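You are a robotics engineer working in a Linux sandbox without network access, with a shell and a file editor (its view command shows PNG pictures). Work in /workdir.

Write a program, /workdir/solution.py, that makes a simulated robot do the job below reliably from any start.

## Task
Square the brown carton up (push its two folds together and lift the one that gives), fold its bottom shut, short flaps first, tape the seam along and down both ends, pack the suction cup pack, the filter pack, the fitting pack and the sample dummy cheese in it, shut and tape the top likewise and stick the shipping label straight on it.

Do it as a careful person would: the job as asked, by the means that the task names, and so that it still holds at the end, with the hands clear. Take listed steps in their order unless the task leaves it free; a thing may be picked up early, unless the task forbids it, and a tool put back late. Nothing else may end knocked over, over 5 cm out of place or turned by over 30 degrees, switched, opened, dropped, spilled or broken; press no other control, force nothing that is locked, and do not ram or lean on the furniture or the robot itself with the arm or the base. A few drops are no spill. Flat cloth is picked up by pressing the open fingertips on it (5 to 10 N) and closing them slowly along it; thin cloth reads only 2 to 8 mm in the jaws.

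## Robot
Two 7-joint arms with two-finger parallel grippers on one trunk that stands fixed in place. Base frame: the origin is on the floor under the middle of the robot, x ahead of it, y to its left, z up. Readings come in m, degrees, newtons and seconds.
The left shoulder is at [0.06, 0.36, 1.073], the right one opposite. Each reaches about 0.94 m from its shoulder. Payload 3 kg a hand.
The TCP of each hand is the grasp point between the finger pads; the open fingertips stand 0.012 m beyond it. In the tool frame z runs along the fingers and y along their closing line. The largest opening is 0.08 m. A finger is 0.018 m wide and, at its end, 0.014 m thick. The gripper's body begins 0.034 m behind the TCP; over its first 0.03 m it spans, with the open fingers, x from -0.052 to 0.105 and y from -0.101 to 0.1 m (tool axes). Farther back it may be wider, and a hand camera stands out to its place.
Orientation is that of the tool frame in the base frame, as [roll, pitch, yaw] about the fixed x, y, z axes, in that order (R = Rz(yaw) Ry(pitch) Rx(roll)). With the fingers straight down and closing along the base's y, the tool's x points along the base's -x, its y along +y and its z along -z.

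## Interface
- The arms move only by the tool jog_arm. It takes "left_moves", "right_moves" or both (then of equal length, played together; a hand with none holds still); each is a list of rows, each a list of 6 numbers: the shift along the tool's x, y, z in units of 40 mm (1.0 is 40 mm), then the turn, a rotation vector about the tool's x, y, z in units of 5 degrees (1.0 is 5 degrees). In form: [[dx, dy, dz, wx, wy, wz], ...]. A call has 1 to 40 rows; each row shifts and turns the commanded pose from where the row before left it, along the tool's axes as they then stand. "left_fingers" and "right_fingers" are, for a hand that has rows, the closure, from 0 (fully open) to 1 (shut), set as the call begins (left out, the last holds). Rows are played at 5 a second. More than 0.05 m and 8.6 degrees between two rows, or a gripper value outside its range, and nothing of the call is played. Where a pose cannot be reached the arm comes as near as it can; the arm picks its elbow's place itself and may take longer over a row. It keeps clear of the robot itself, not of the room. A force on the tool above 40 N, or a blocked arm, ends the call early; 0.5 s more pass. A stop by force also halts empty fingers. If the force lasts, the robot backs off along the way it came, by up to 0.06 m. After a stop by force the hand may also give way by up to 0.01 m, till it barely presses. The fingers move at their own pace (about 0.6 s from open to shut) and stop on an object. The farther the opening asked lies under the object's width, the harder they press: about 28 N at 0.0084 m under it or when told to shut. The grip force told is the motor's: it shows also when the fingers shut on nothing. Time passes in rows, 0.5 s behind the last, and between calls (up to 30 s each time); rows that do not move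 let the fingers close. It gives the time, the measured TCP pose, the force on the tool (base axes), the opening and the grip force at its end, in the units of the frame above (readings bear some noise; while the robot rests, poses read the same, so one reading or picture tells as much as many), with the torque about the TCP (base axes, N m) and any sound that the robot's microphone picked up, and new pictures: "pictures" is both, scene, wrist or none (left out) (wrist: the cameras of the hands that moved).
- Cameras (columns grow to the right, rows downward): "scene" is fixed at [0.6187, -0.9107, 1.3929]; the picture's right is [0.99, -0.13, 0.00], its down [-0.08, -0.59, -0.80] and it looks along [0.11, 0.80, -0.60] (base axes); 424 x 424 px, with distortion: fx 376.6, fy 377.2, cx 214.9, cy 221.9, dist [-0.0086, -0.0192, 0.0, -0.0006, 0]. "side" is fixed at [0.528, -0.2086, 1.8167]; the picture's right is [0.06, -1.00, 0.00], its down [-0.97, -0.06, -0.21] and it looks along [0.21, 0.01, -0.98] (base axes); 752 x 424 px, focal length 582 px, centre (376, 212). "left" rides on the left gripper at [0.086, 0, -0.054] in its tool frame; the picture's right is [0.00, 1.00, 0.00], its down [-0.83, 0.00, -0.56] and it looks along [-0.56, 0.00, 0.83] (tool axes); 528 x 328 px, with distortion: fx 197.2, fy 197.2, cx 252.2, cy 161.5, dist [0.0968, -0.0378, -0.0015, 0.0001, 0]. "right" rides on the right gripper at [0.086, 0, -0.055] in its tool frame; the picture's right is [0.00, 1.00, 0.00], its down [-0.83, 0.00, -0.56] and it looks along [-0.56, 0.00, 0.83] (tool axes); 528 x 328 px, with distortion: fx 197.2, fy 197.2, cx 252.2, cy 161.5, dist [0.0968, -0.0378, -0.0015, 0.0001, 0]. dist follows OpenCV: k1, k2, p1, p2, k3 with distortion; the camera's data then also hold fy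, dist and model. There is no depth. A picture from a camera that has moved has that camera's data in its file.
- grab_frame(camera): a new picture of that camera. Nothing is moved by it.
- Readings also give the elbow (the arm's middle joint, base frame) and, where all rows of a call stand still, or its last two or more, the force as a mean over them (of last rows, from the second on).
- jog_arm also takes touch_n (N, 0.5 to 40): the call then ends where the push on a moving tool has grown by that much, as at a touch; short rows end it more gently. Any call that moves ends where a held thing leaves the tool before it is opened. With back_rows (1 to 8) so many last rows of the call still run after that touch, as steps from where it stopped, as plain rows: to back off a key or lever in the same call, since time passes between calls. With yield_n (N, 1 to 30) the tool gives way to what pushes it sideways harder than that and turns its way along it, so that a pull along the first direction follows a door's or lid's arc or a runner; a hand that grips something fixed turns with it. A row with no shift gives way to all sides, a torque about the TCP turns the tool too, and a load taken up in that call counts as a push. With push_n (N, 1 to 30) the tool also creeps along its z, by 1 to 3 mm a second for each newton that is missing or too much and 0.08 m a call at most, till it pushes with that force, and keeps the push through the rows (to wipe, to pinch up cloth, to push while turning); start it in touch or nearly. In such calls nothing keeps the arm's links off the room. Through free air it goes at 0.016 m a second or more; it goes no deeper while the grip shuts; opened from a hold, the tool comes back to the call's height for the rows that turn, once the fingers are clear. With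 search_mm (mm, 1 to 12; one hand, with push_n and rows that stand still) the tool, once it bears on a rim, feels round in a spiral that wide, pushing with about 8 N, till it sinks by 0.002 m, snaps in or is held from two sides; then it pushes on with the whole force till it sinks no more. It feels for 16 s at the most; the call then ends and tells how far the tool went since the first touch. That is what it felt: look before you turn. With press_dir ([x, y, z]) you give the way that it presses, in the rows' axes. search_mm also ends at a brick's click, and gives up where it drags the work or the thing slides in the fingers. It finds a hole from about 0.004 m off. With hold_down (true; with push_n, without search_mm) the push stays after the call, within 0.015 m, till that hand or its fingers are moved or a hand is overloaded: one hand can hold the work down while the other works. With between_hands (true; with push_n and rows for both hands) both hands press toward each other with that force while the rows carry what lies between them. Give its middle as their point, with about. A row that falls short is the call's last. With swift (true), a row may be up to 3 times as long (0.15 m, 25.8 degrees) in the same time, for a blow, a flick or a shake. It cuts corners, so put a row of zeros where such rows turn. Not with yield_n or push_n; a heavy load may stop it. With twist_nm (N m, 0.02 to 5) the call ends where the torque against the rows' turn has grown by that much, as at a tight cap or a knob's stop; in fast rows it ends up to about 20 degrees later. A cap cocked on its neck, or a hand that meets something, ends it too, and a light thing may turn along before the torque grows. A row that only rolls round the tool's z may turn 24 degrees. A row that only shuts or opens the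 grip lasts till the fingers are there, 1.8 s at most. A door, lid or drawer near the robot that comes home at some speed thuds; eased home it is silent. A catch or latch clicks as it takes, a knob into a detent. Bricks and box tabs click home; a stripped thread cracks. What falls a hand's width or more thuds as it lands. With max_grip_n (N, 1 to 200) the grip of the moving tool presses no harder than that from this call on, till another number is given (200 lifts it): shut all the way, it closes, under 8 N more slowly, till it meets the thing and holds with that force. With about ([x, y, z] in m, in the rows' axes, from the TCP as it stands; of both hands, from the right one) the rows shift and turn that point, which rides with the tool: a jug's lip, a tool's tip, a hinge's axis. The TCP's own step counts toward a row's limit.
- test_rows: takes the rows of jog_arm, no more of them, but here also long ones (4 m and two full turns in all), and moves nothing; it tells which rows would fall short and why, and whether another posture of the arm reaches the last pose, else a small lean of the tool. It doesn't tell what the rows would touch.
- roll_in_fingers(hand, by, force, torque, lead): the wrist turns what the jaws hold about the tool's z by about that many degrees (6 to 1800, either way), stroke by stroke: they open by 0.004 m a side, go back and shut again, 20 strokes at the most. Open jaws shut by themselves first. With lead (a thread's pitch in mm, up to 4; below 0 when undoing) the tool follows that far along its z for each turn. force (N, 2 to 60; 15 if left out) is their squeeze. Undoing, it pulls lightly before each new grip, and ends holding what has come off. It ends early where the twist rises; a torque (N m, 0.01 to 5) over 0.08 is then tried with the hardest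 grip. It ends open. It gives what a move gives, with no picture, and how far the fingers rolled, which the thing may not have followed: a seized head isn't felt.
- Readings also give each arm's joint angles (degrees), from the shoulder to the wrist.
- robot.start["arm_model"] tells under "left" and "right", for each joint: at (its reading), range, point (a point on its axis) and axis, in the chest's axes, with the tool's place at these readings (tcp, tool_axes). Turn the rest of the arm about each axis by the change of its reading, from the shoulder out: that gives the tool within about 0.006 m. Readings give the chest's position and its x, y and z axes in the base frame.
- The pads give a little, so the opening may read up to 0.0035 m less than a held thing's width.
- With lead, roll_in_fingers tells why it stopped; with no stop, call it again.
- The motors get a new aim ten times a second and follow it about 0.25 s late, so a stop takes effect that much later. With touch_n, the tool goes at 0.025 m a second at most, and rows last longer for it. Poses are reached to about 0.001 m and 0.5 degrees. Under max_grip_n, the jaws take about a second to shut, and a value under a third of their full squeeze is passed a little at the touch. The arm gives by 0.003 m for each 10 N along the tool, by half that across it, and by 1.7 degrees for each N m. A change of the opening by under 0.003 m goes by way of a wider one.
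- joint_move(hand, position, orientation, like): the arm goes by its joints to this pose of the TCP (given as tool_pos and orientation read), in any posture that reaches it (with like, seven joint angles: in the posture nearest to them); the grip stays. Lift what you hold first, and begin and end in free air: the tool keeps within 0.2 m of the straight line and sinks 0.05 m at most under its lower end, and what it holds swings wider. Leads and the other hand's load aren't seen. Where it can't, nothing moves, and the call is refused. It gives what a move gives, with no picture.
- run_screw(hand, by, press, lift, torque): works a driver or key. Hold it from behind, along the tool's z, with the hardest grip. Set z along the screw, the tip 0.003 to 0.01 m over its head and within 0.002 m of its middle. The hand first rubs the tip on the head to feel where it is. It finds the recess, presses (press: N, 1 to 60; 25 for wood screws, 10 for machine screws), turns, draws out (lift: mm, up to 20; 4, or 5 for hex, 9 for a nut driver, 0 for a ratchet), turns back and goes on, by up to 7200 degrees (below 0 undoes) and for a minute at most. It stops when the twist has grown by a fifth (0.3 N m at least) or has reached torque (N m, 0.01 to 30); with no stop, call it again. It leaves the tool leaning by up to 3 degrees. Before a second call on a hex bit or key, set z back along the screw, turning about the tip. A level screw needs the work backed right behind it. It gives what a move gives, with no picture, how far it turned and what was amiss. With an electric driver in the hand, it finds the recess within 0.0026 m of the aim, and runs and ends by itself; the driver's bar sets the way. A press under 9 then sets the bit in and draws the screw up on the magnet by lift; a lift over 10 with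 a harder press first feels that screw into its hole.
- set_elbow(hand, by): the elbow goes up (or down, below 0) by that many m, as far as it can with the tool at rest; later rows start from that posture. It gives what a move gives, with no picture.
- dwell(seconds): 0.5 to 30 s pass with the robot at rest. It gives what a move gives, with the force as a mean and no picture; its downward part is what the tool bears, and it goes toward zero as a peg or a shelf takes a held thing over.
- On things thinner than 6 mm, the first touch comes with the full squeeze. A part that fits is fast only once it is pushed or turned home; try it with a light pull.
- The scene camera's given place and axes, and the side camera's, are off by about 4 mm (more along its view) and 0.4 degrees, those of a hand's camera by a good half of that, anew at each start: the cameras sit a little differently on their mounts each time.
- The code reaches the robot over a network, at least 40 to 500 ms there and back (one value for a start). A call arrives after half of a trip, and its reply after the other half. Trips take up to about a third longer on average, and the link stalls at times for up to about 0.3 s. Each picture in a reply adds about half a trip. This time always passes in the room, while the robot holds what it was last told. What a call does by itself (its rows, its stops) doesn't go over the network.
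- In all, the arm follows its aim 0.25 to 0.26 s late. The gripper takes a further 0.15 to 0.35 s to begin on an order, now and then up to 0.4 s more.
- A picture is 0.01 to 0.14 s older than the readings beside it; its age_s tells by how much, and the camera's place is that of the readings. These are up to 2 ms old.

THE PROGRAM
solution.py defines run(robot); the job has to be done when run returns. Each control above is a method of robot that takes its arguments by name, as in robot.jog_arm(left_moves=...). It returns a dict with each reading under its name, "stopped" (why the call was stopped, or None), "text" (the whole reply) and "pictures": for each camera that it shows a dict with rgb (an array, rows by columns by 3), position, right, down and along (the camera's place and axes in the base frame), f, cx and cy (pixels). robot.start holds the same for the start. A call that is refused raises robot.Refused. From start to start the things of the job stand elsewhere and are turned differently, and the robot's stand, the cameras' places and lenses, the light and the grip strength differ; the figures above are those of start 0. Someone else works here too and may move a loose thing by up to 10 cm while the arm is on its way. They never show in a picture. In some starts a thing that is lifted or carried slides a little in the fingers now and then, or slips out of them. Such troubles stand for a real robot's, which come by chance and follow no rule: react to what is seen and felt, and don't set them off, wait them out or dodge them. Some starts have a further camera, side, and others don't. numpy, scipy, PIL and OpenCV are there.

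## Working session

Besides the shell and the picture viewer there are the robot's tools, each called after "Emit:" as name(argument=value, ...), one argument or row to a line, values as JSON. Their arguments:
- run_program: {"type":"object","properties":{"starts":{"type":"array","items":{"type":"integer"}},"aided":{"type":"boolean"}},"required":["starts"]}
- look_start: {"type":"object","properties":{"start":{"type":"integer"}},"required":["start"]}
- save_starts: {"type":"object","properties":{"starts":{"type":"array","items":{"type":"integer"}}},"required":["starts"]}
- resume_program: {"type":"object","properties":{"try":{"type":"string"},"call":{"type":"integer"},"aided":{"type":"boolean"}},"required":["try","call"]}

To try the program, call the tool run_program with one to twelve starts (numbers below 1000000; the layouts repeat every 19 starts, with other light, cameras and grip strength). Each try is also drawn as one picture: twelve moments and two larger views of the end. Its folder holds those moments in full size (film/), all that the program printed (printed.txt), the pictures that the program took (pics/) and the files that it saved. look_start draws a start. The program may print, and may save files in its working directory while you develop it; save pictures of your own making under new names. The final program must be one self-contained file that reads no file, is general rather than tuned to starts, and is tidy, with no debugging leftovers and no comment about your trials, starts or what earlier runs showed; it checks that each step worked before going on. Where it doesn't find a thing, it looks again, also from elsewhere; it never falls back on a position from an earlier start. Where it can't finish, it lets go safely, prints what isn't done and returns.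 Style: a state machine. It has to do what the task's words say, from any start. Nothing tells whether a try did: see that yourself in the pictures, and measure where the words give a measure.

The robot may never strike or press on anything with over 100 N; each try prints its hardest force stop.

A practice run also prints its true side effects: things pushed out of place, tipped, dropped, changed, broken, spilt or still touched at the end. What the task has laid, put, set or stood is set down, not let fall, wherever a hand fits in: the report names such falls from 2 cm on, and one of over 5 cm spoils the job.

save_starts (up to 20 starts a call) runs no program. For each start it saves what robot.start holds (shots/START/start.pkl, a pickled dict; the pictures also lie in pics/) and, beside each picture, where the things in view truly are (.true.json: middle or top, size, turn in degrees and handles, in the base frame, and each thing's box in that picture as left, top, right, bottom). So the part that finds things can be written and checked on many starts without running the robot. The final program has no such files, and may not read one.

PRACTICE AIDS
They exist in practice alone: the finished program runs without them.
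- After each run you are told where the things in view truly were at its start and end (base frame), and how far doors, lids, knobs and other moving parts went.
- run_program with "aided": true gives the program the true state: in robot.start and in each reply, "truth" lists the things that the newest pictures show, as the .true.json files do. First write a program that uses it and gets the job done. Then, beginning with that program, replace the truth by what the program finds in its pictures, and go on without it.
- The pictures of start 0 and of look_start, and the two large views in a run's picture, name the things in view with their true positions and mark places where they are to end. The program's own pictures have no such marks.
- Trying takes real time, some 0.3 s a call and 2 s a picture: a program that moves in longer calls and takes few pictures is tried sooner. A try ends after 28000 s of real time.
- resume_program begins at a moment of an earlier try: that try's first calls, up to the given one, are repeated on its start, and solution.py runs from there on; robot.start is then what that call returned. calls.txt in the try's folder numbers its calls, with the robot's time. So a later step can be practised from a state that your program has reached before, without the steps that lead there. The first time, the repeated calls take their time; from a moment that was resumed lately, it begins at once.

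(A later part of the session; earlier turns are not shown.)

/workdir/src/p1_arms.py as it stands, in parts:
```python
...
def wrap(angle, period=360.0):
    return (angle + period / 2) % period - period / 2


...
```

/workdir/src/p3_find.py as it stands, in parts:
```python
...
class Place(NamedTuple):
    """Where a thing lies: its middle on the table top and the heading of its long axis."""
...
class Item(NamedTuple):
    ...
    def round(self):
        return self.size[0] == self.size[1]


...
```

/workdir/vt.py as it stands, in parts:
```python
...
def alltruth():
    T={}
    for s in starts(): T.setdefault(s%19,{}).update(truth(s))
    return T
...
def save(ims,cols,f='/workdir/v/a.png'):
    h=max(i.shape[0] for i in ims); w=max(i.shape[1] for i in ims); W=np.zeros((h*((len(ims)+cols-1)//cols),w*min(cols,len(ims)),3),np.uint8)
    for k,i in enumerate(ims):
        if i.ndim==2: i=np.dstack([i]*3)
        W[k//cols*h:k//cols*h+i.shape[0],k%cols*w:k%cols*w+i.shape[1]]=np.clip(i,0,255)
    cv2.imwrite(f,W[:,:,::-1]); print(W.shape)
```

```bash
cd /workdir; for r in 023 024 026 027 028 029 030 033; do echo "=== $r"; sed -n '/^def run/,$p' runs/${r}_start2/solution.py; done
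```

```text
=== 023
def run(robot):
    g=Rig(robot); B=Box([.692,-.168],0,.912); t=-B.s; K=40
    P=B.at(.109+.012,0,-.05)
    g.move(right=gun(P-.02*t,t,12,K)); g.grab('scene'); print(g.truth.get('blue tape gun'))
    g.move(right=gun(P+.015*t,t,12,K),touch_n=3,step=.003); rb(g,'touch')
    p,R=g.meas('right'); e=p-gun(P,t,12,K)[0]; print(e); e[1:]=0
    def go(P,lam,tag): g.move(right=[gun(P+e,t,lam,K)]*4,step=.004); rb(g,tag)
    for k in (2,4,6): go(P+.001*k*t,12,'push')
    g.grab('scene'); print(g.truth.get('blue tape gun'))
    for k in (1,2,3,4,5): go(P+.006*t+.01*k*Z,12,'up')
    E=B.at(.109,0,.002)
    for b in (30,60,90): go(E+.012*(-t*np.cos(np.radians(b))+Z*np.sin(np.radians(b)))+.005*t*np.cos(np.radians(b))-.002*Z,12,'edge')
    for k in (1,2,4,7): go(E+.008*Z+.01*k*t,12,'top')
    fb(g,''); g.grab('side'); g.grab('left'); print(g.truth.get('blue tape gun')); print([k for k in g.truth if 'tape' in k])
=== 024
def run(robot):
    g=Rig(robot); B=Box([.692,-.168],0,.912); t=-B.s; K=40; e=np.array([-.0025,0,0])
    def go(P,lam,tag,n=2): g.move(right=[gun(P+e,t,lam,K)]*n,step=.006,ang=3); rb(g,tag)
    p=g.meas('left'); g.move(left=up(p,.04)); fb(g,'lifted')
    H=aim(B.at(0.0,.058,.002),-B.n,55)
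    g.move(left=[off(up(p,.06),.12*Y-.03*X),off(up(H,.05),.05*Y),up(H,.01)]); 
    g.move(left=[up(H,.01)]*8,push_n=14,press_dir=[float(x) for x in H[1].T@-Z],hold_down=True); brief(g,'held'); fb(g,'')
    for a in (0,-.04,-.08,-.1): go(B.at(a,0,.011),12+(.04-a)/.14*33,'top')
    g.grab('scene')
    E=B.at(-.109,0,.002)
    for b in (0,30,60,90): go(E+.010*(t*np.sin(np.radians(b))+Z*np.cos(np.radians(b))),48,'edge')
    for k in (1,2,4,6.5): go(E+.009*t-.01*k*Z,48,'down')
    g.grab('scene'); g.grab('left'); print(g.truth.get('blue tape gun'))
    P=E+.009*t-.065*Z
    for l in (42,36,30,24,18):
        f=np.radians(90-l); d=max(0,-.013*np.cos(f)+.024*np.sin(f)-.012)
        go(P+d*t,l,'cut%d'%l)
    g.grab('scene')
    for k in (1,2,4): go(P+(d+.01*k)*t,l,'away')
    fb(g,''); g.grab('side'); g.grab('left'); print(g.truth.get('blue tape gun')); print([k for k in g.truth if 'tape' in k])
=== 026
def run(robot):
    g=Rig(robot); B=Box([.692,-.168],0,.912); t=-B.s; K=40; e=np.array([-.0025,0,0]); L=55
    def go(P,lam,tag,n=2,**k): g.move(right=[gun(P+e,t,lam,K)]*n,step=.006,ang=3,**k); rb(g,tag)
    rb(g,'start')
    E=B.at(-.109,0,.002)
    go(E+.013*Z,L,'lean')
    for b in (45,90): go(E+.016*(t*np.sin(np.radians(b))+Z*np.cos(np.radians(b))),L,'edge')
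    for k in (.5,1,1.5,2,3,4,6): go(E+.016*t-.01*k*Z,L,'down%g'%k,touch_n=8)
    g.grab('scene')
    go(E-.06*Z,L,'touch',touch_n=2); p=g.meas('right')[0]-gun(E-.06*Z+e,t,L,K)[0]; print(p); x=p[0]+.001
    for k in (6,5,4,3,2,1,2,3,4,5,6): go(E+x*X-.01*k*Z,L,'roll%g'%k,touch_n=8)
    g.grab('scene')
=== 027
def run(robot):
    g=Rig(robot); B=Box([.692,-.168],0,.912); t=-B.s; K=40; e=np.array([-.0025,0,0]); L=55
    def go(P,lam,tag,n=2,**k): g.move(right=[gun(P+e,t,lam,K)]*n,step=.006,ang=3,**k); rb(g,tag)
    E=B.at(-.109,0,.002); x=-.0045
    for k in (6,4,2,3,4,5,6): go(E+x*X-.01*k*Z,L,'roll%g'%k)
    P=E+x*X-.06*Z
    for l in (48,42,38,34,30,26,22,18):
        f=np.radians(90-l); d=max(0,-.013*np.cos(f)+.0265*np.sin(f)-.012)
        go(P+d*t,l,'cut%d'%l,touch_n=12)
    g.grab('scene')
    for k in (.5,1,2,4): go(P+(d+.01*k)*t,l,'away')
    g.grab('scene')
=== 028
def run(robot):
    g=Rig(robot); B=Box([.695,-.174],0,.912); t=-B.s; K=40
    H=np.array([.655,-.62,.769]); a=rot(Z,10)@X
    p=g.meas('right'); l=g.meas('left')
    g.move(left=up(l,.05),right=off(p,np.array([-.03,-.05,.08])))
    T=hand(H,a,Z,K)
    g.move(right=[off(up(p,.1),-.25*Y),up(T,.15),up(T,.05)]); rb(g,'above'); g.grab('scene'); print(g.truth.get('blue tape gun'))
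    T2=hand(H,a,Z,30)
    g.move(right=up(T,-.01),touch_n=3,step=.005); rb(g,'down'); g.grab('scene'); print(g.truth.get('blue tape gun'))
    p=g.meas('right'); g.move(right=[p]*4,rf=.3); g.move(right=up(p,.12)); g.grab('scene'); print(g.truth.get('blue tape gun'))
    l=g.meas('left'); g.move(left=[off(l,np.array([-.1,.1,.05])),lookat(np.array([.43,-.17,.9]),B.at(-.11,0,-.03))]); g.grab('left')
    g.move(left=off(g.meas('left'),np.array([0,.3,.15])))
    g.move(right=[lookat(np.array([.86,-.3,1.0]),B.at(.11,0,-.03))]); g.grab('right'); rb(g,'look')
=== 029
def run(robot):
    g=Rig(robot); B=Box([.694,-.174],0,.912); C=B.at(0,0,-.047)
    W=lambda s,t,psi,h,C=C: wallpose(C,B,s,t,psi,h)
    g.move(right=[up(g.meas('right'),.05),up(W(-1,40,0,.12),.12)],left=[g.meas('left'),up(W(1,40,0,.12),.12)],lf=0,rf=0)
    g.move(right=W(-1,40,0,.1),left=W(1,40,0,.1)); brief(g,'pre')
    g.move(right=W(-1,40,0,.07),left=W(1,40,0,.07),touch_n=5,step=.004); brief(g,'touch')
    h=.079+((g.meas('left')[0]-W(1,40,0,.079)[0])@B.n-(g.meas('right')[0]-W(-1,40,0,.079)[0])@B.n)/2; print(h)
    h-=.002
    def go(L,tag): g.move(right=[W(-1,t,p,h,C+dz*Z) for t,p,dz in L],left=[W(1,t,p,h,C+dz*Z) for t,p,dz in L],ang=6,step=.02); brief(g,tag); angles(g)
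    go([(40,0,0)]*2,'squeeze')
    go([(40-4*i,0,.01*i) for i in range(11)],'lift')
    go([(0,6*i,.1) for i in range(16)],'90'); g.show()
    go([(0,90+6*i,.1) for i in range(16)],'180'); g.show()
    go([(-4*i,180,.1-.016*i) for i in range(11)],'low')
    L=[(-40,180,-.09)]; g.move(right=[W(-1,t,p,h,C+dz*Z) for t,p,dz in L],left=[W(1,t,p,h,C+dz*Z) for t,p,dz in L],step=.004,touch_n=2); brief(g,'down'); angles(g)
    l,r=g.meas('left'),g.meas('right')
    g.move(left=[off(l,.02*Y),off(l,.04*Y+.15*Z)],right=[off(r,-.02*Y),off(r,-.04*Y+.15*Z)]); angles(g)
=== 030
def run(robot):
    g=Rig(robot); g.show(); Lc=np.array([.87,.115,.815]); d=X; E=Lc-.057*d
    g.move(right=(np.array([.55,-.45,1.05]),DOWN))
    V=lookat(np.array([.8,.24,.85]),E+.02*d-.01*Z)
    g.move(left=[up(V,.15),V]); g.grab('left'); g.show()
    g.move(left=up(V,.15))
    P=pinch(E+.008*d,d,38)
    g.move(left=[off(P,-.05*d+.1*Z),off(P,-.04*d)],lf=.5); g.grab('left'); g.show()
    W=lookat(np.array([.80,-.03,.86]),E+.02*d); g.move(right=[up(W,.2),up(W,.1),W]); 
    g.move(left=P,step=.01,touch_n=4); rb(g,'in','left'); g.grab('right')
    g.move(left=[P]*6,lf=1); rb(g,'shut','left'); g.grab('right'); print(g.truth.get('shipping label'))
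    for k in (1,2,4,7,10):
        g.move(left=off(P,k*.01*(-.5*d+.85*Z)),step=.005); rb(g,'pull','left'); g.grab('right'); print(g.truth.get('shipping label'))
=== 033
def run(robot):
    g=Rig(robot); B=Box([.694,-.174],0,.914); d=X; qs(g,'right')
    def lab(tag):
        g.truth.pop('shipping label',0); g.grab('side'); g.grab('right'); t=g.truth.get('shipping label',{}); print(tag,g.last['left_tool_pos'],g.F('left'),g.F('right'),t.get('centre'),t.get('yaw'),t.get('tilt'),t.get('foot_top_z'))
    def pr(a,h): 
        z=rot(Y,15)@-Z; return B.at(a,0,h)-.012*z,zaxis(z,X)
    def pr2(a,h): 
        z=rot(Y,10)@-Z; return B.at(a,0,h)-.012*z,zaxis(z,X)
    g.move(left=pinch(B.at(-.045,0,.032),d,45),step=.01); lab('low')
    g.move(right=[up(g.meas('right'),.08),pr(.06,.1),pr(.042,.015)],rf=.6); lab('over')
    g.move(right=pr(.042,-.01),touch_n=6,step=.003); lab('pressed')
    p=g.meas('right'); g.move(right=[p]*5,push_n=8,press_dir=[float(x) for x in p[1].T@-Z],hold_down=True); lab('hold')
    l=g.meas('left'); g.move(left=[l]*4,lf=.85); lab('open')
    for k in (1,2,4): g.move(left=off(l,-.01*k*X),step=.005); lab('back')
    g.move(left=off(l,-.08*X+.1*Z+.1*Y)); lab('away')
    g.move(right=pr(.042,.03)); lab('lifted')
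    for a in (0,-.04):
        g.move(right=pr(a,.012)); g.move(right=pr(a,-.01),touch_n=8,step=.003); g.move(right=pr(a,.03)); lab('dab')
    g.move(right=pr(-.06,.12)); lab('end')
```

```bash
cd /workdir; cat mont.py; sed -n '/^def run/,$p' runs/009_start2/solution.py; sed -n '/^def run/,$p' runs/010_start2/solution.py; echo ==018; sed -n '/^def run/,$p' runs/018_start2/solution.py; echo; cat runs/008_start2/log.txt | cut -c1-220 | tail -50
```

```text
import sys,glob
from PIL import Image, ImageDraw
# usage: mont.py out cols scale files...
out,cols,sc=sys.argv[1],int(sys.argv[2]),float(sys.argv[3]); fs=sys.argv[4:]
ims=[]
for f in fs:
    crop=None
    if '@' in f: f,c=f.split('@'); crop=tuple(map(int,c.split(',')))
    im=Image.open(f).convert('RGB')
    if f.endswith(('left.png','right.png')) and crop is None: im=im.rotate(180)
    if crop: im=im.crop(crop)
    im=im.resize((int(im.width*sc),int(im.height*sc)),Image.LANCZOS)
    ImageDraw.Draw(im).text((3,3),f.split('/')[-1][:-4],fill=(255,255,0)); ims.append(im)
w=max(i.width for i in ims); h=max(i.height for i in ims)
W=Image.new('RGB',(w*min(cols,len(ims)),h*((len(ims)+cols-1)//cols)))
for i,im in enumerate(ims): W.paste(im,((i%cols)*w,(i//cols)*h))
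W.save(out); print(W.size)
def run(robot):
    g=Rig(robot); angles(g)
    c=g.truth['brown carton']; u=rot(Z,c['yaw'])@X; v=np.cross(Z,u)
    f=np.array(g.truth['brown carton back bottom flap']['centre'])
    p=f-.015*v-.03*u
    Rh=zaxis(v,-u)
    g.move(right=(np.array([.5,-.5,1.05]),DOWN),left=(np.array([.52,-.1,1.02]),zaxis(-Z,-u)),lf=.3)
    g.move(left=[(p-.07*v+.03*Z,Rh),(p-.05*v,Rh),(p,Rh)]); g.show('at')
    g.move(left=[(p,Rh)]*5,lf=1); brief(g,'grip')
    g.move(left=(p+.04*Z,Rh),step=.01); brief(g,'lift'); angles(g)
    top=np.array([.68,-.2,.74+.244-.022+.04])
    g.move(left=[(np.array([.6,-.2,1.0]),rot(Y,45)@Rh),(top,rot(Y,90)@Rh)],step=.015,ang=4); g.show('up'); angles(g)
    g.move(left=(top-.05*Z,rot(Y,90)@Rh),step=.004,touch_n=2); brief(g,'down'); angles(g)
    p,R=g.cmd['left']
    g.move(left=[(p,R)]*5,lf=.5); 
    g.move(left=[(p+.06*Z,R),(np.array([.55,.1,1.1]),DOWN)]); angles(g,'side')
    for k,t in g.truth.items():
        if 'carton' in k: print(k[13:],t.get('centre'),t.get('pivot'),t.get('handles'),t.get('top'))
def run(robot):
    g=Rig(robot); angles(g)
    c=g.truth['brown carton']; u=rot(Z,c['yaw'])@X; v=np.cross(Z,u)
    f=np.array(g.truth['brown carton back bottom flap']['centre'])
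    p=f-.021*v-.07*u
    Rh=rot(Z,-22)@zaxis(v,-u)
    g.move(right=(np.array([.5,-.5,1.05]),DOWN),left=(np.array([.52,-.1,1.02]),zaxis(-Z,-u)),lf=.3)
    g.move(left=[(p-.07*v+.03*Z,Rh),(p-.05*v,Rh),(p,Rh)]); 
    g.move(left=[(p,Rh)]*5,lf=1); brief(g,'grip')
    g.move(left=(p+.04*Z,Rh),step=.01)
    top=np.array([.72,-.19,.74+.248-.017+.02]); R=rot(Y,90)@rot(Z,-90-c['yaw'])@Rh
    g.move(left=[(np.array([.62,-.19,.97]),rot(Y,45)@Rh),(top,R)],step=.015,ang=4); g.show('up'); angles(g)
    g.move(left=(top-.019*Z,R),step=.004); brief(g,'down'); angles(g)
    f=np.array(g.truth['brown carton front bottom flap']['centre']); th0=g.truth['brown carton left wall']['now']
    q=f+[0,-.075,.021]; RR=rot(X,15)@zaxis(-Z,-Y)
    g.move(right=[(q+[0,-.1,.08],RR),(q+.05*Z,RR),(q,RR)],rf=.4); g.show('r')
    g.move(right=[(q,RR)]*5,rf=1); brief(g,'grip'); angles(g)
    pl=g.cmd['left'][0]+.006*Z; q=q+.006*Z
    def at(th,n=8):
        d=.153*np.array([np.sin(np.radians(th))-np.sin(np.radians(th0)),-np.cos(np.radians(th))+np.cos(np.radians(th0)),0])
        l=(pl+.3*d*[0,1,0],R); r=(q-d*[1,.7,0],RR)
        g.move(left=[l]*n,right=[r]*n,step=.01)
        t=np.array([np.cos(np.radians(th)),np.sin(np.radians(th)),0])
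        print(th,'tau %.3f'%(.153*(g.F('right')-g.F('left'))@t/2),g.F('right'),end=''); angles(g)
    for th in (62,66,75,90,105,120,110,100,90,80,70,90,110,120): at(th)
    robot.dwell(seconds=30); at(120)
    for th in (110,100,90,80,70,90,110,130,150,135,120,105,90,80): at(th)
==018
def run(robot):
    g=Rig(robot); C,yaw=box(g); print(C,yaw); C[2]=.912
    R=zaxis(-Z,-Y); p=C+.077*X+.062*Z
    g.move(left=(np.array([.6,.1,1.05]),zaxis(-Z,Y)),right=[(g.cmd['right'][0]+.08*Z,g.cmd['right'][1]),(p+.06*Z,R),(p,R)],rf=.5)
    g.move(right=[(p,R)]*4,rf=1); rb(g,'pinch')
    W=np.array([.69,-.17,.912]); path=[]
    for f in np.linspace(0,1,10):
        Q=rot(Z,(-180-yaw)*f); path.append((C+(W-C)*f+Q@(p-C),Q@R))
    g.move(right=path,step=.015,ang=5); angles(g)
    p,R=path[-1]; g.move(right=[(p,R)]*4,rf=.5); g.move(right=(p+.05*Z,R)); angles(g)
    C,yaw=box(g); print(C,yaw); C[2]=.912
    def pose(sg,d,h,tau):
        s=sg*Y; t=np.radians(tau); z=-s*np.cos(t)-Z*np.sin(t)
        return C+(.076-d)*s+h*Z-.012*z,zaxis(z,-Z)
    def both(L,**k): g.move(left=[pose(1,*x) for x in L],right=[pose(-1,*x) for x in L],**k)
    both([(-.05,.12,45),(-.03,.055,30),(-.008,.055,30)],lf=1,rf=1); g.show()
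    for b in (5,10,15,20,25,30,40):
        t=np.radians(b); x=(.055*np.sin(t)-.005*np.cos(t),.055*np.cos(t)+.005*np.sin(t),30)
        both([x]*4,step=.005); print(b,g.F('left'),g.F('right'),end=''); angles(g)

[at] t=4.3 stop=None
    l [0.6673, -0.0153, 0.7548] [180.0, -0.1, 89.0] F [0.0, -0.2, -0.2] T [-0.01, -0.01, 0.01] w 0.048 0.0 q [20.3, 55.9, 14.1, 82.3, -17.0, 44.0, -50.2]
    r [0.6598, -0.412, 0.7579] [-179.9, -19.9, 88.9] F [-0.8, 0.7, -0.1] T [-0.02, 0.04, 0.0] w 0.048 0.1 q [-7.5, 40.5, -0.4, 109.3, 33.9, 37.8, 54.9]
[touch] t=7.5 l:[0.6682, -0.0113, 0.7544] F[-0.4, 8.1, 0.8] w0.0484 r:[0.6604, -0.3918, 0.7582] F[-0.8, -9.0, -0.2] w0.048
[ 0.0095  0.     -0.0094] [-0.0059 -0.0012 -0.0162]
[(10, 0)] t=9.1 l:[0.669, -0.009, 0.7544] F[-0.5, 6.2, 0.4] w0.0484 r:[0.6599, -0.388, 0.7845] F[0.6, -7.5, -0.4] w0.0481
    truth [0.667, -0.122, 0.749] -91.0 4 bb=0 bt=0 bw=178 fb=0 ft=0 lb=0 lt=0 lw=2
[(20, 0)] t=11.0 l:[0.6692, -0.007, 0.7544] F[-1.3, 10.0, 2.6] w0.0484 r:[0.6606, -0.3825, 0.8114] F[0.3, -10.9, 1.5] w0.0481
    truth [0.667, -0.12, 0.757] -91.0 8 bb=0 bt=0 bw=178 fb=0 ft=0 lb=0 lt=0 lw=2
[(30, 0)] t=13.0 l:[0.6687, -0.0098, 0.754] F[-0.1, 5.2, -0.1] w0.0484 r:[0.6601, -0.3669, 0.8353] F[-0.2, -4.5, 1.6] w0.0481
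    truth [0.666, -0.125, 0.742] -91.0 0 bb=0 bt=0 bw=148 fb=0 ft=0 lb=0 lt=0 lw=32 rb=0
[(40, 2)] t=14.7 l:[0.6695, -0.0098, 0.7604] F[-0.5, 4.0, -2.1] w0.0484 r:[0.6611, -0.3538, 0.8528] F[1.3, -5.5, 1.3] w0.0482
    truth [0.667, -0.126, 0.745] -91.0 2 bb=0 bt=0 bw=137 fb=0 ft=0 lb=0 lt=0 lw=43 rb=0
[(50, 10)] t=16.8 l:[0.6687, -0.018, 0.7896] F[-0.7, 4.6, -0.4] w0.0484 r:[0.6603, -0.3556, 0.8571] F[-0.1, -4.0, 1.4] w0.0482
    truth [0.666, -0.133, 0.76] -91.0 10 bb=0 bt=0 bw=126 fb=0 ft=0 lb=0 lt=0 lw=54 rb=0
[(60, 18)] t=18.7 l:[0.6686, -0.0292, 0.8172] F[-1.4, 3.5, 0.7] w0.0484 r:[0.6607, -0.3575, 0.86] F[0.4, -3.4, 0.8] w0.0479
    truth [0.666, -0.141, 0.775] -91.0 18 bb=0 bt=0 bw=116 fb=0 ft=0 lb=0 lt=0 lw=64 rb=0
[(75, 28)] t=20.9 l:[0.6675, -0.0512, 0.8491] F[0.3, 2.2, -0.8] w0.0481 r:[0.6605, -0.3556, 0.869] F[-0.7, -3.0, 0.6] w0.0479
    truth [0.666, -0.156, 0.791] -91.0 28 bb=0 bt=0 bw=100 fb=0 ft=0 lb=0 lt=0 lw=80 rb=0
[(90, 35)] t=22.9 l:[0.6685, -0.0726, 0.8702] F[-1.1, 2.5, 0.6] w0.0481 r:[0.6606, -0.3461, 0.8809] F[0.5, -2.2, 0.7] w0.0479
    truth [0.666, -0.171, 0.802] -92.0 35 bb=0 bt=0 bw=85 fb=0 ft=0 lb=0 lt=0 lw=95 rb=0
[(105, 38)] t=24.8 l:[0.6681, -0.0859, 0.8776] F[0.1, 1.8, -0.3] w0.0481 r:[0.661, -0.3269, 0.8957] F[-0.3, -1.8, -0.5] w0.0483
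    truth [0.666, -0.183, 0.808] -91.0 38 bb=0 bt=0 bw=70 lb=0 lt=0 lw=110 rb=0 rt=0 rw=110
[(118, 40)] t=26.6 l:[0.6669, -0.0976, 0.8815] F[-0.1, 0.4, -0.8] w0.0481 r:[0.6611, -0.3067, 0.9065] F[2.2, -0.9, 0.6] w0.048
    truth [0.665, -0.194, 0.812] -91.0 38 bb=0 bt=0 bw=58 lb=0 lt=0 lw=122 rb=0 rt=0 rw=122
[(105, 38)] t=28.6 l:[0.6664, -0.0931, 0.877] F[0.6, 0.5, 0.0] w0.0481 r:[0.6607, -0.3336, 0.8973] F[-0.2, -0.9, -0.5] w0.048
    truth [0.665, -0.19, 0.807] -91.0 38 bb=0 bt=0 bw=70 lb=0 lt=0 lw=110 rb=0 rt=0 rw=110
[(97, 35)] t=30.1 l:[0.6667, -0.0871, 0.8696] F[-0.6, 0.8, -1.1] w0.0481 r:[0.6609, -0.3439, 0.8927] F[0.4, -1.5, -0.6] w0.048
    truth [0.665, -0.187, 0.802] -91.0 35 bb=0 bt=0 bw=77 lb=0 lt=0 lw=103 rb=0 rt=0 rw=103
[(93, 28)] t=32.1 l:[0.6674, -0.0733, 0.8479] F[-0.3, 0.8, -0.6] w0.0481 r:[0.661, -0.3348, 0.8965] F[1.1, -0.4, -0.5] w0.048
    truth [0.665, -0.18, 0.791] -91.0 28 bb=0 bt=0 bw=81 lb=0 lt=0 lw=99 rb=0 rt=0 rw=99
[(92, 20)] t=34.0 l:[0.6678, -0.0612, 0.821] F[-0.4, -0.7, -1.1] w0.0481 r:[0.6612, -0.3177, 0.9048] F[-0.2, -0.4, -0.2] w0.048
    truth [0.666, -0.174, 0.777] -91.0 20 bb=0 bt=0 bw=83 lb=0 lt=0 lw=97 rb=0 rt=0 rw=97
    truth [0.665, -0.166, 0.742] -91.0 0 bb=0 bt=0 bw=118 lb=0 lt=0 lw=62 rb=0 rt=0 rw=62
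    truth [0.665, -0.166, 0.742] -91.0 0 bb=0 bt=0 bw=118 lb=0 lt=0 lw=62 rb=0 rt=0 rw=62
    truth [0.665, -0.166, 0.742] -91.0 0 bb=0 bt=0 bw=118 lb=0 lt=0 lw=62 rb=0 rt=0 rw=62
```

View /workdir/start0/pics/000_side.png

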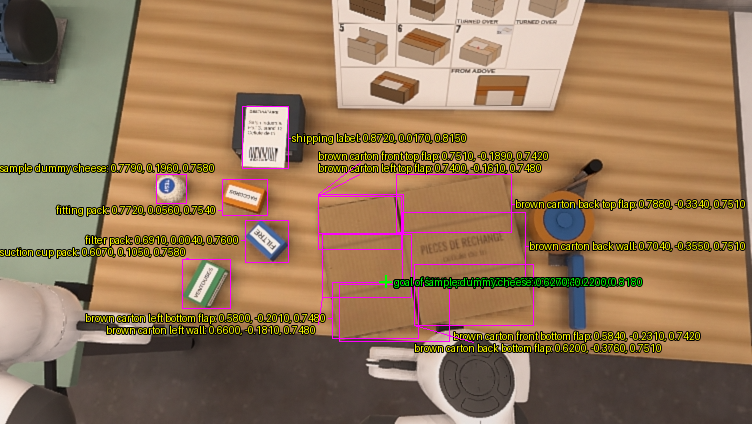

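```bash
cd /workdir; cat /tmp/a.py | head -60; rm -f v/a.png; python3 - <<'E'
exec(open('vt.py').read())
T=alltruth()
ims=[]
def P(p): return (int(round((0.42-p[1])*480)),int(round((1.02-p[0])*480)))
for k in range(19):
    im=np.full((260,380,3),235,np.uint8); t=T[k]
    def rect(c,yaw,ha,hb,col,off=0):
        pl=Place(np.array(c,float),yaw); pts=np.array([P(pl.at(off+a*ha,b*hb)) for a,b in((1,1),(1,-1),(-1,-1),(-1,1))]); cv2.fillConvexPoly(im,pts,col)
    c=t['brown carton']; rect(c['centre'],c['yaw'],.18,.124,(200,170,130),.075)
    L=t['shipping label']; y=wrap(L['yaw']+90,180); rect(L['centre'],y,.06,.06,(40,40,40),.025); rect(L['centre'],y,.057,.038,(255,255,255))
    for it,col in zip(ITEMS,((0,160,0),(0,60,220),(255,140,0),(200,0,200))):
        x=t.get(it.name)
        if x: rect(x['centre'],x['yaw'],*it.half,col)
    for s,col in ((.36,(255,0,0)),(-.36,(0,0,255))): cv2.circle(im,P((.06,s)),int(.8*480),col,1)
    cv2.line(im,P((.5,-.045)),P((.9,-.045)),(0,0,0),1)
    cv2.putText(im,str(k),(5,20),0,.6,(0,0,0),2); cv2.rectangle(im,(0,0),(379,259),(0,0,0)); ims.append(im)
save(ims,4)
E
```

```text
exec(open('/workdir/vt.py').read()); exec(open('/workdir/src/p5_plan.py').read())
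import time
class R: start=pickle.load(open('/workdir/shots/0/start.pkl','rb'))
arms=Arms(R); T=alltruth(); ims=[]
def anyshots(s):
    d=pickle.load(open(f'/workdir/shots/{s}/start.pkl','rb'))['pictures']; out=[]
    for h,p in d.items():
        S=Shot(p)
        if h not in HANDS: S.seen[:]=1
        out.append(S.balance(S.wood(.74)))
    return out
for l in range(19):
    t0=time.time(); t=T[l]; shots=sum([anyshots(s) for s in starts() if s%19==l],[])
    P=lambda n,dy=0:Place(at_height(t[n]['centre'],.74),t[n]['yaw']+dy)
    items={it:P(it.name) for it in ITEMS}; c=P('brown carton'); c=Place(c.at(.075),c.yaw)
    hub=HUB.find(shots,np.array([.8,-.6,.74]),(.15,.2)); h=HANDLE.find(shots,hub.p-.12*X,(.06,.09))
    yaw=azimuth(hub.p-h.p)-12 if h else 0; gun=Place(hub.p-.128*heading(yaw)-.027*heading(yaw+90),yaw)
    site=Site(arms,.74,shots,items,c,gun,P('shipping label',90))
    W=site.work_spot(); Sq=site.squaring_spot(); route=site.slide_route(Sq)
    res=.004; im=np.zeros((160,340,3),np.uint8); g=np.array([1.1,.45,.74])-res*(np.arange(160)[:,None,None]*X+np.arange(340)[None,:,None]*Y)
    im[site._lookup(site.inset,g)>0]=(90,70,40); im[site._lookup(site.from_strange,g)<0]=(200,200,200)
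    for s in site.fixed(): im[s.gap(g)<0]=(60,60,200)
    def draw(s,col): cv2.polylines(im,[np.array([[(.45-p[1])/res,(1.1-p[0])/res] for p in [s.place.at(a*s.half[0],b*s.half[1]) for a,b in ((1,1),(1,-1),(-1,-1),(-1,1))]]).astype(np.int32)],True,col,1)
    draw(site.sheet()[0],(150,150,0)); draw(block(route[4],*site.SHEET,0),(120,90,90)); draw(block(Sq,*site.SHEET,0),(255,255,0)); draw(site.open_box(W)[0],(0,255,255))
    for s in site.loose(): draw(s,(255,0,0))
    zone=site.work_zone(W,Sq); sweep=[block(p,(-.19,.19),(-.134,.134),2) for p in route[1:]]; msg=[]
    for rnd in range(2):
      for it in ITEMS:
        pl=site.items[it]; rim=footprint(pl,*((-h,h) for h in it.half)); oth=site.loose(it)
        if min(s.gap(rim).min() for s in zone+sweep)>-.004 and (site.packable(it,pl,W,[]) or site.grasps(it,pl,['left'],site.open_box(W))): continue
        for gr in site.grasps(it,pl,HANDS,oth+site.sheet())[:6]:
            r=site.new_spot(it,gr,W,zone+sweep+site.sheet(),site.sheet(),False)
            if r: site.items[it]=r[0]; msg.append('%s:%s%d%s'%(it.name[:3],gr.hand[0],np.degrees(np.arccos(-gr.pose.R[2,2])),'L'*(gr.width>.055))); break
        else: msg.append(it.name[:3]+':FAIL%d'%len(site.grasps(it,pl,HANDS,oth+site.sheet())))
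    for s in site.loose(): draw(s,(0,255,0))
    msg.append('|')
    for it in ITEMS:
        pl=site.items[it]; oth=site.loose(it)
        if not site.packable(it,pl,W,oth):
            for gr in site.grasps(it,pl,HANDS,oth+site.open_box(W))[:6]:
                r=site.new_spot(it,gr,W,site.open_box(W),site.open_box(W),True)
                if r: site.items[it]=r[0]; draw(Solid(r[0],it.half,0),(255,0,255)); msg.append('%s:%s%d'%(it.name[:3],gr.hand[0],np.degrees(np.arccos(-gr.pose.R[2,2])))); break
            else: msg.append(it.name[:3]+':FAIL')
        del site.items[it]
    cv2.putText(im,str(l),(3,15),0,.5,(255,255,255)); ims.append(im)
    print(l,'edge %.3f'%site.edge,'W',W.p[:2],'Sq',Sq.p[:2],'min gap %.3f'%min(site.gap(footprint(p,*site.SHEET),site.fixed()).min() for p in route),*msg,'t%.0f'%(time.time()-t0))
save(ims,4)
(1300, 1520, 3)
```

View /workdir/v/a.png

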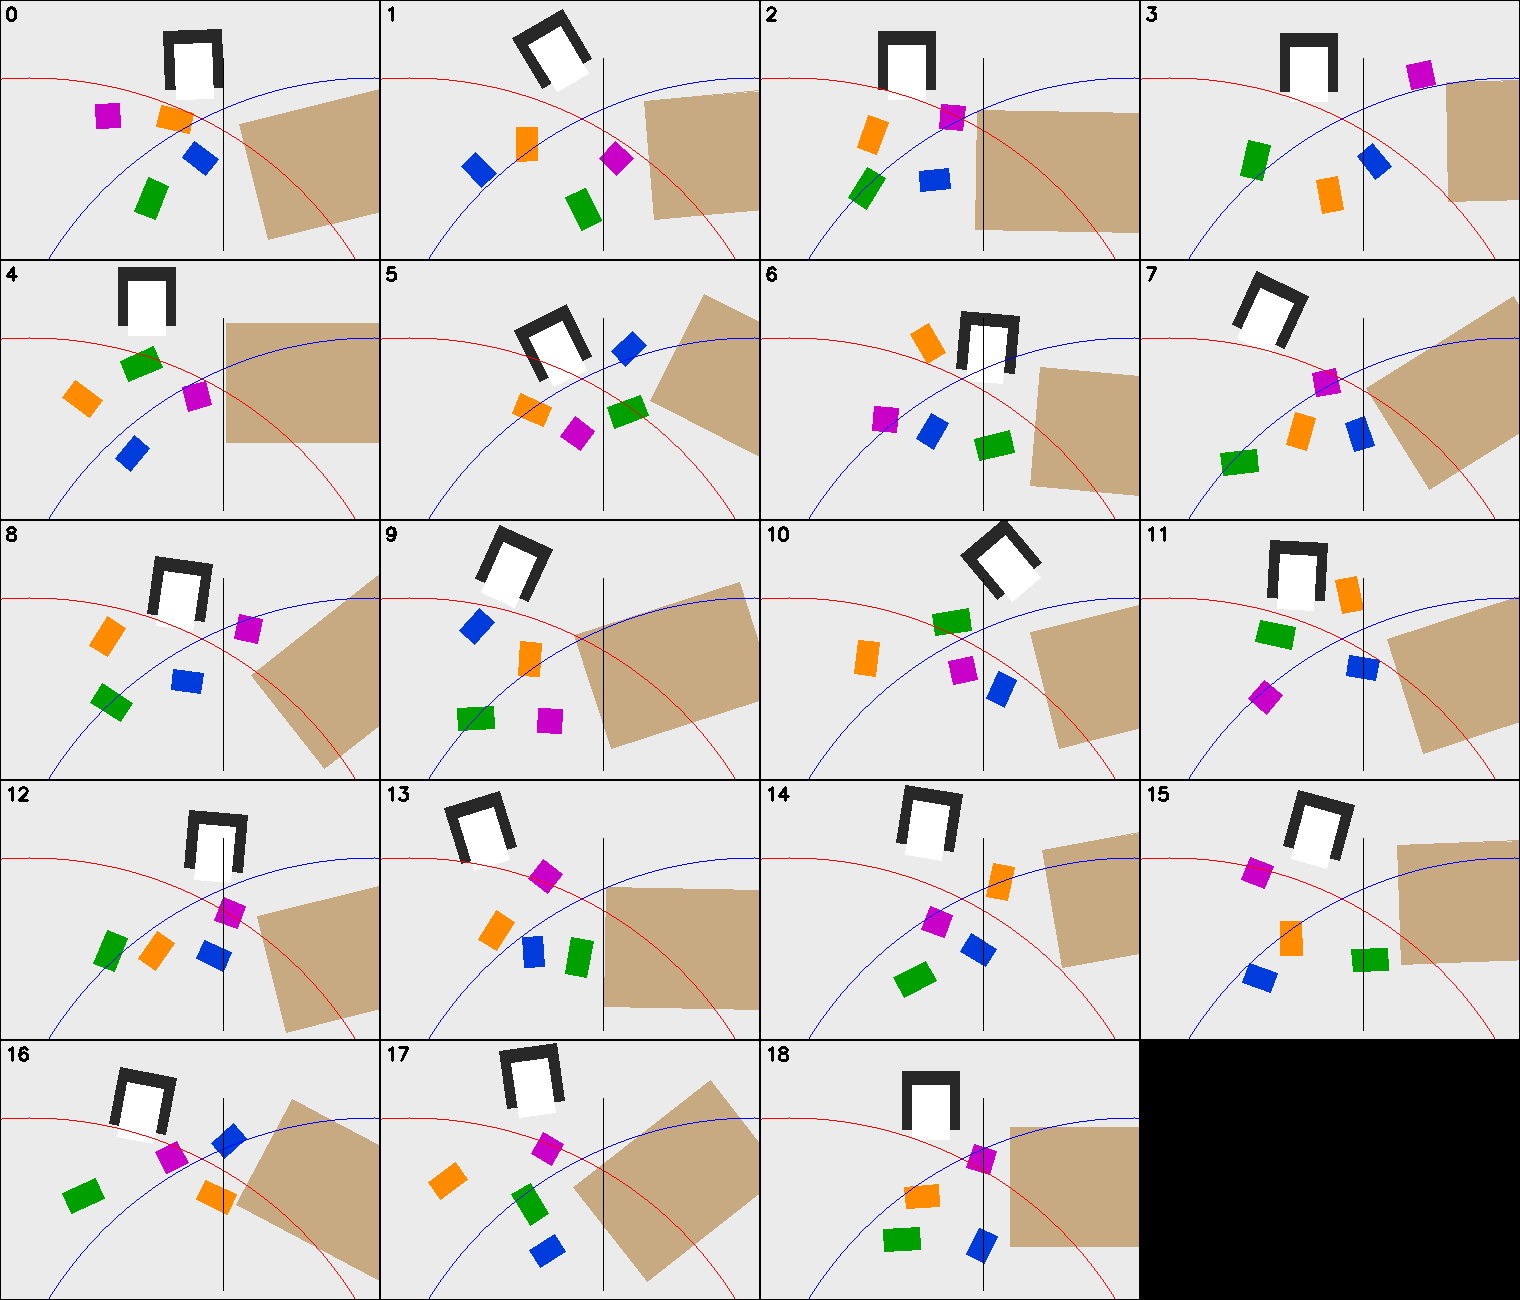

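```bash
cd /workdir; grep -v '^ *[lr] ' runs/011_start2/log.txt | cut -c1-190 | tail -34; head -12 runs/012_start2/log.txt | cut -c1-200; grep -h "run:" runs/034_*/log.txt | grep -B0 -E "STOP|F\[.* (9|10|11)\]" | cut -c1-150; grep -h truth runs/034_start7/log.txt | cut -c1-150
```

```text
[grip] t=65.5 l:[0.7139, -0.188, 0.9858] F[-0.2, -0.2, -2.4] w0.0032 r:[0.5821, -0.2592, 0.9738] F[1.0, -0.6, 0.8] w0.0032
    truth [0.587, -0.182, 0.867] -90.0 85 bb=-2 bt=0 bw=120 fb=4 ft=1 lb=0 lw=60 rb=0 rt=0 rw=60
   >> left hand out of reach, approached as far as the arm can: row 1 (row 1: the arm is stretched; short by 0.005 m and 2.0 degrees)
62 tau 0.111 [ 0.   1.2 -0.2]    truth [0.581, -0.186, 0.872] -90.0 87 bb=-2 bt=0 bw=118 fb=3 ft=1 lb=0 lw=62 rb=0 rt=0 rw=62
   >> left hand out of reach, approached as far as the arm can: row 1 (row 1: the arm is stretched; short by 0.005 m and 1.0 degrees)
66 tau 0.009 [0.3 0.9 0. ]    truth [0.576, -0.192, 0.873] -90.0 87 bb=-2 bt=0 bw=115 fb=2 ft=1 lb=0 lw=65 rb=0 rt=0 rw=65
75 tau 0.014 [-0.2 -0.1  0.3]    truth [0.569, -0.208, 0.874] -90.0 86 bb=-4 bt=0 bw=105 fb=4 ft=1 lb=0 lw=75 rb=0 rt=0 rw=75
90 tau 0.122 [0.8 1.  0.6]    truth [0.563, -0.234, 0.875] -90.0 86 bb=-4 bt=0 bw=90 fb=3 ft=1 lb=0 lw=90 rb=0 rt=0 rw=90
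105 tau 0.086 [1.7 1.1 1.2]    truth [0.568, -0.262, 0.875] -90.0 87 bb=-4 bt=0 bw=75 fb=3 lb=0 lt=-1 lw=105 rb=0 rt=0 rw=105
120 tau 0.194 [1.5 3.1 0.8]    truth [0.583, -0.288, 0.876] -90.0 87 bb=-3 bt=0 bw=60 fb=2 lb=0 lt=-1 lw=120 rb=0 rt=0 rw=120
110 tau 0.063 [1.4 1.1 1.8]    truth [0.573, -0.27, 0.875] -90.0 87 bb=-4 bt=0 bw=70 fb=3 lb=0 lt=-1 lw=110 rb=0 rt=0 rw=110
100 tau 0.127 [1.5 1.2 0.9]    truth [0.566, -0.253, 0.874] -90.0 86 bb=-4 bt=0 bw=80 fb=3 lb=0 lt=-1 lw=100 rb=0 rt=0 rw=100
90 tau 0.145 [1.3 1.3 1.5]    truth [0.563, -0.234, 0.875] -90.0 87 bb=-4 bt=0 bw=90 fb=3 ft=1 lb=0 lw=90 rb=0 rt=0 rw=90
80 tau 0.004 [ 2.6 -0.7  0.6]    truth [0.564, -0.215, 0.876] -90.0 87 bb=-4 bt=0 bw=100 fb=3 ft=1 lb=0 lw=80 rb=0 rt=0 rw=80
   >> left hand out of reach, approached as far as the arm can: row 2 (row 2: the arm is stretched; short by 0.006 m and 0.0 degrees)
70 tau 0.058 [-0.1  0.5  1.3]    truth [0.57, -0.197, 0.875] -90.0 86 bb=-4 bt=0 bw=109 fb=4 ft=1 lb=0 lw=71 rb=0 rt=0 rw=71
90 tau 0.084 [0.5 0.8 0.1]    truth [0.564, -0.235, 0.874] -90.0 87 bb=-3 bt=0 bw=89 fb=3 ft=1 lb=0 lw=91 rb=0 rt=0 rw=91
110 tau 0.293 [1.9 2.9 1.1]    truth [0.573, -0.271, 0.874] -90.0 87 bb=-3 bt=0 bw=69 fb=3 lb=0 lt=-1 lw=111 rb=0 rt=0 rw=111
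120 tau 0.190 [3.2 2.5 0.7]    truth [0.585, -0.288, 0.874] -90.0 87 bb=-3 bt=0 bw=58 fb=2 lb=0 lt=-1 lw=122 rb=0 rt=0 rw=122
120 tau 0.106 [1.9 1.9 0.3]    truth [0.584, -0.287, 0.875] -90.0 88 bb=-3 bt=0 bw=58 fb=2 lb=0 lt=-1 lw=122 rb=0 rt=0 rw=122
110 tau 0.164 [ 0.9  1.4 -0.2]    truth [0.573, -0.27, 0.874] -90.0 88 bb=-3 bt=0 bw=69 fb=2 lb=0 lt=-1 lw=111 rb=0 rt=0 rw=111
100 tau 0.113 [1.8 1.3 0.5]    truth [0.566, -0.252, 0.875] -90.0 88 bb=-3 bt=0 bw=79 fb=2 lb=0 lt=-1 lw=101 rb=0 rt=0 rw=101
90 tau 0.038 [1.2 0.9 0.9]    truth [0.563, -0.234, 0.875] -90.0 87 bb=-3 bt=0 bw=89 fb=2 ft=1 lb=0 lw=91 rb=0 rt=0 rw=91
80 tau -0.038 [-0.4 -0.8  1.2]    truth [0.566, -0.214, 0.876] -90.0 87 bb=-3 bt=0 bw=100 fb=2 ft=1 lb=0 lw=80 rb=0 rt=0 rw=80
70 tau -0.056 [-1.2  0.1 -0.7]    truth [0.572, -0.196, 0.875] -90.0 86 bb=-3 bt=0 bw=109 fb=3 ft=1 lb=0 lw=71 rb=0 rt=0 rw=71
90 tau -0.031 [ 0.8 -0.3  0.5]    truth [0.563, -0.233, 0.877] -90.0 88 bb=-2 bt=0 bw=89 fb=2 ft=1 lb=0 lw=91 rb=0 rt=0 rw=91
110 tau 0.109 [0.6 1.  0.4]    truth [0.572, -0.27, 0.877] -90.0 88 bb=-2 bt=0 bw=69 fb=1 lb=0 lt=-1 lw=111 rb=0 rt=0 rw=111
130 tau 0.182 [ 0.9  2.9 -1. ]    truth [0.598, -0.301, 0.876] -90.0 89 bb=-2 bt=0 bw=49 fb=1 lb=0 lt=-1 lw=131 rb=-2 rt=0 rw=131
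150 tau 1.202 [-0.3 15.3  1.1]    truth [0.629, -0.317, 0.876] -82.0 89 bb=-3 bt=0 bw=45 fb=0 lb=-2 lt=-1 lw=135 rb=-4 rt=0 rw=135
135 tau 0.260 [1.2 4.  0.9]    truth [0.607, -0.305, 0.876] -90.0 89 bb=-1 bt=0 bw=45 fb=0 lb=-2 lt=-1 lw=135 rb=-3 rt=0 rw=135
120 tau 0.068 [0.6 0.6 0.8]    truth [0.583, -0.284, 0.876] -90.0 89 bb=-1 bt=0 bw=59 fb=1 lb=-2 lt=-1 lw=121 rb=-2 rt=0 rw=121
105 tau 0.045 [0.9 0.  0.7]    truth [0.567, -0.258, 0.876] -90.0 88 bb=-2 bt=0 bw=75 fb=1 lb=-2 lt=-1 lw=105 rb=-2 rt=0 rw=105
90 tau -0.008 [ 1.   0.1 -0.3]    truth [0.562, -0.232, 0.876] -90.0 88 bb=-3 bt=0 bw=90 fb=2 ft=1 lb=-2 lw=90 rb=-2 rt=0 rw=90
80 tau 0.018 [-0.2  0.1 -0.4]    truth [0.565, -0.213, 0.876] -90.0 87 bb=-3 bt=0 bw=100 fb=2 ft=1 lb=-2 lw=80 rb=-2 rt=0 rw=80
    truth [0.566, -0.214, 0.876] -90.0 87 bb=-3 bt=0 bw=100 fb=3 ft=1 lb=-2 lw=80 rb=-2 rt=0 rw=80
[] t=184.3 stop=None
    l [0.7139, -0.1735, 0.9939] [179.9, 22.1, 89.8] F [0.0, -0.2, -1.3] T [0.09, -0.08, 0.02] w 0.0032 28.0 q [28.1, 64.4, 21.2, 35.4, -1.2, 68.6, -54.6]
    r [0.5628, -0.2942, 0.9798] [-180.0, 15.1, -90.0] F [-0.9, 0.7, 0.4] T [-0.05, 0.0, 0.01] w 0.0032 28.4 q [19.8, 0.0, -16.1, 133.7, 20.8, 47.2, -100.5]
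    truth [0.566, -0.24, 0.869] -89.0 87 bb=-2 bt=0 bw=91 fb=3 ft=1 lb=-2 lw=89 rb=-1 rt=0 rw=89
    truth [0.563, -0.238, 0.87] -90.0 87 bb=-2 bt=0 bw=91 fb=1 ft=1 lb=-2 lw=89 rb=-1 rt=0 rw=89
    truth [0.563, -0.238, 0.87] -90.0 87 bb=-2 bt=0 bw=91 fb=1 ft=1 lb=-2 lt=-1 lw=89 rb=-1 rw=89
    truth [0.563, -0.238, 0.87] -90.0 87 bb=-2 bt=0 bw=91 fb=1 ft=1 lb=-1 lt=-1 lw=89 rb=-1 rw=89
{'name': 'brown carton front bottom flap', 'centre': [0.56, -0.242, 0.956], 'handles': [[0.559, -0.209, 0.987]], 'moves': 'turns', 'axis': [0.0, 1.0, 0.05], 'pivot': [0.561, -0.24, 0.918], 'now': 1.1,
push 30 [ 6.7  0.3 -0.8]    truth [0.553, -0.238, 0.868] -94.0 86 bb=-6 bt=0 bw=87 fb=-14 ft=1 lb=-1 lt=-1 lw=93 rb=-1 rt=0 rw=93
free    truth [0.563, -0.238, 0.868] -90.0 87 bb=-3 bt=0 bw=90 fb=-1 ft=1 lb=-1 lt=-1 lw=90 rb=-1 rt=0 rw=90
push 60 [5.6 1.6 2.8]    truth [0.554, -0.24, 0.868] -93.0 86 bb=-6 bt=0 bw=87 fb=-46 ft=0 lb=-1 lt=-1 lw=93 rb=-1 rw=93
# 6 run:297 t=8 R[0.664 -0.248 1.081] F[-1 0 -1] w0.0797 q[8 21 3 86 2 88 10]
--
# 9 run:302 t=13 R[0.670 -0.228 0.765] F[-1 -0 0] w0.0797 q[12 41 0 108 -0 31 14] STOP touch
# 10 run:302 t=15 R[0.670 -0.228 0.764] F[-2 -3 9] w0.0797 q[12 41 0 108 -0 31 14]
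# 12 run:305 t=17 R[0.651 -0.288 0.765] F[-1 3 11] w0.0800 q[7 37 0 116 -1 27 8]
--
# 6 run:297 t=12 R[0.662 -0.249 1.084] F[1 -1 -0] w0.0799 q[8 21 2 86 2 88 10]
--
# 9 run:302 t=17 R[0.783 -0.366 0.765] F[1 0 -0] w0.0799 q[-1 55 0 80 0 45 -10] STOP touch
# 10 run:302 t=19 R[0.783 -0.366 0.765] F[-3 0 10] w0.0798 q[-0 55 -0 80 -0 45 -10]
--
# 6 run:297 t=9 R[0.663 -0.250 1.081] F[-1 -0 -1] w0.0802 q[10 21 -0 86 2 88 9]
--
# 9 run:302 t=14 R[0.744 -0.271 0.765] F[0 -0 1] w0.0802 q[5 50 3 91 -3 40 -22] STOP touch
# 10 run:302 t=16 R[0.744 -0.271 0.764] F[-3 1 11] w0.0802 q[5 50 2 91 -4 40 -22]
# 12 run:305 t=20 R[0.652 -0.290 0.765] F[4 -0 9] w0.0802 q[10 38 -4 115 4 27 4]
--
# 20 run:310 t=29 L[0.841 0.180 0.932] F[0 1 0] w0.0800 q[8 58 7 49 4 70 10]
    truth [0.704, -0.207, 0.742] -58.0 0 bb=0 bt=0 bw=178 fb=0 ft=0 lb=0 lt=0 lw=2
    truth [0.652, -0.215, 0.742] -86.0 0 bb=0 bt=0 bw=178 fb=0 ft=0 lb=0 lw=2 rb=0 rw=2
    truth [0.652, -0.215, 0.742] -86.0 0 bb=0 bt=0 bw=178 fb=0 ft=0 lb=0 lw=2 rb=0 rw=2
```

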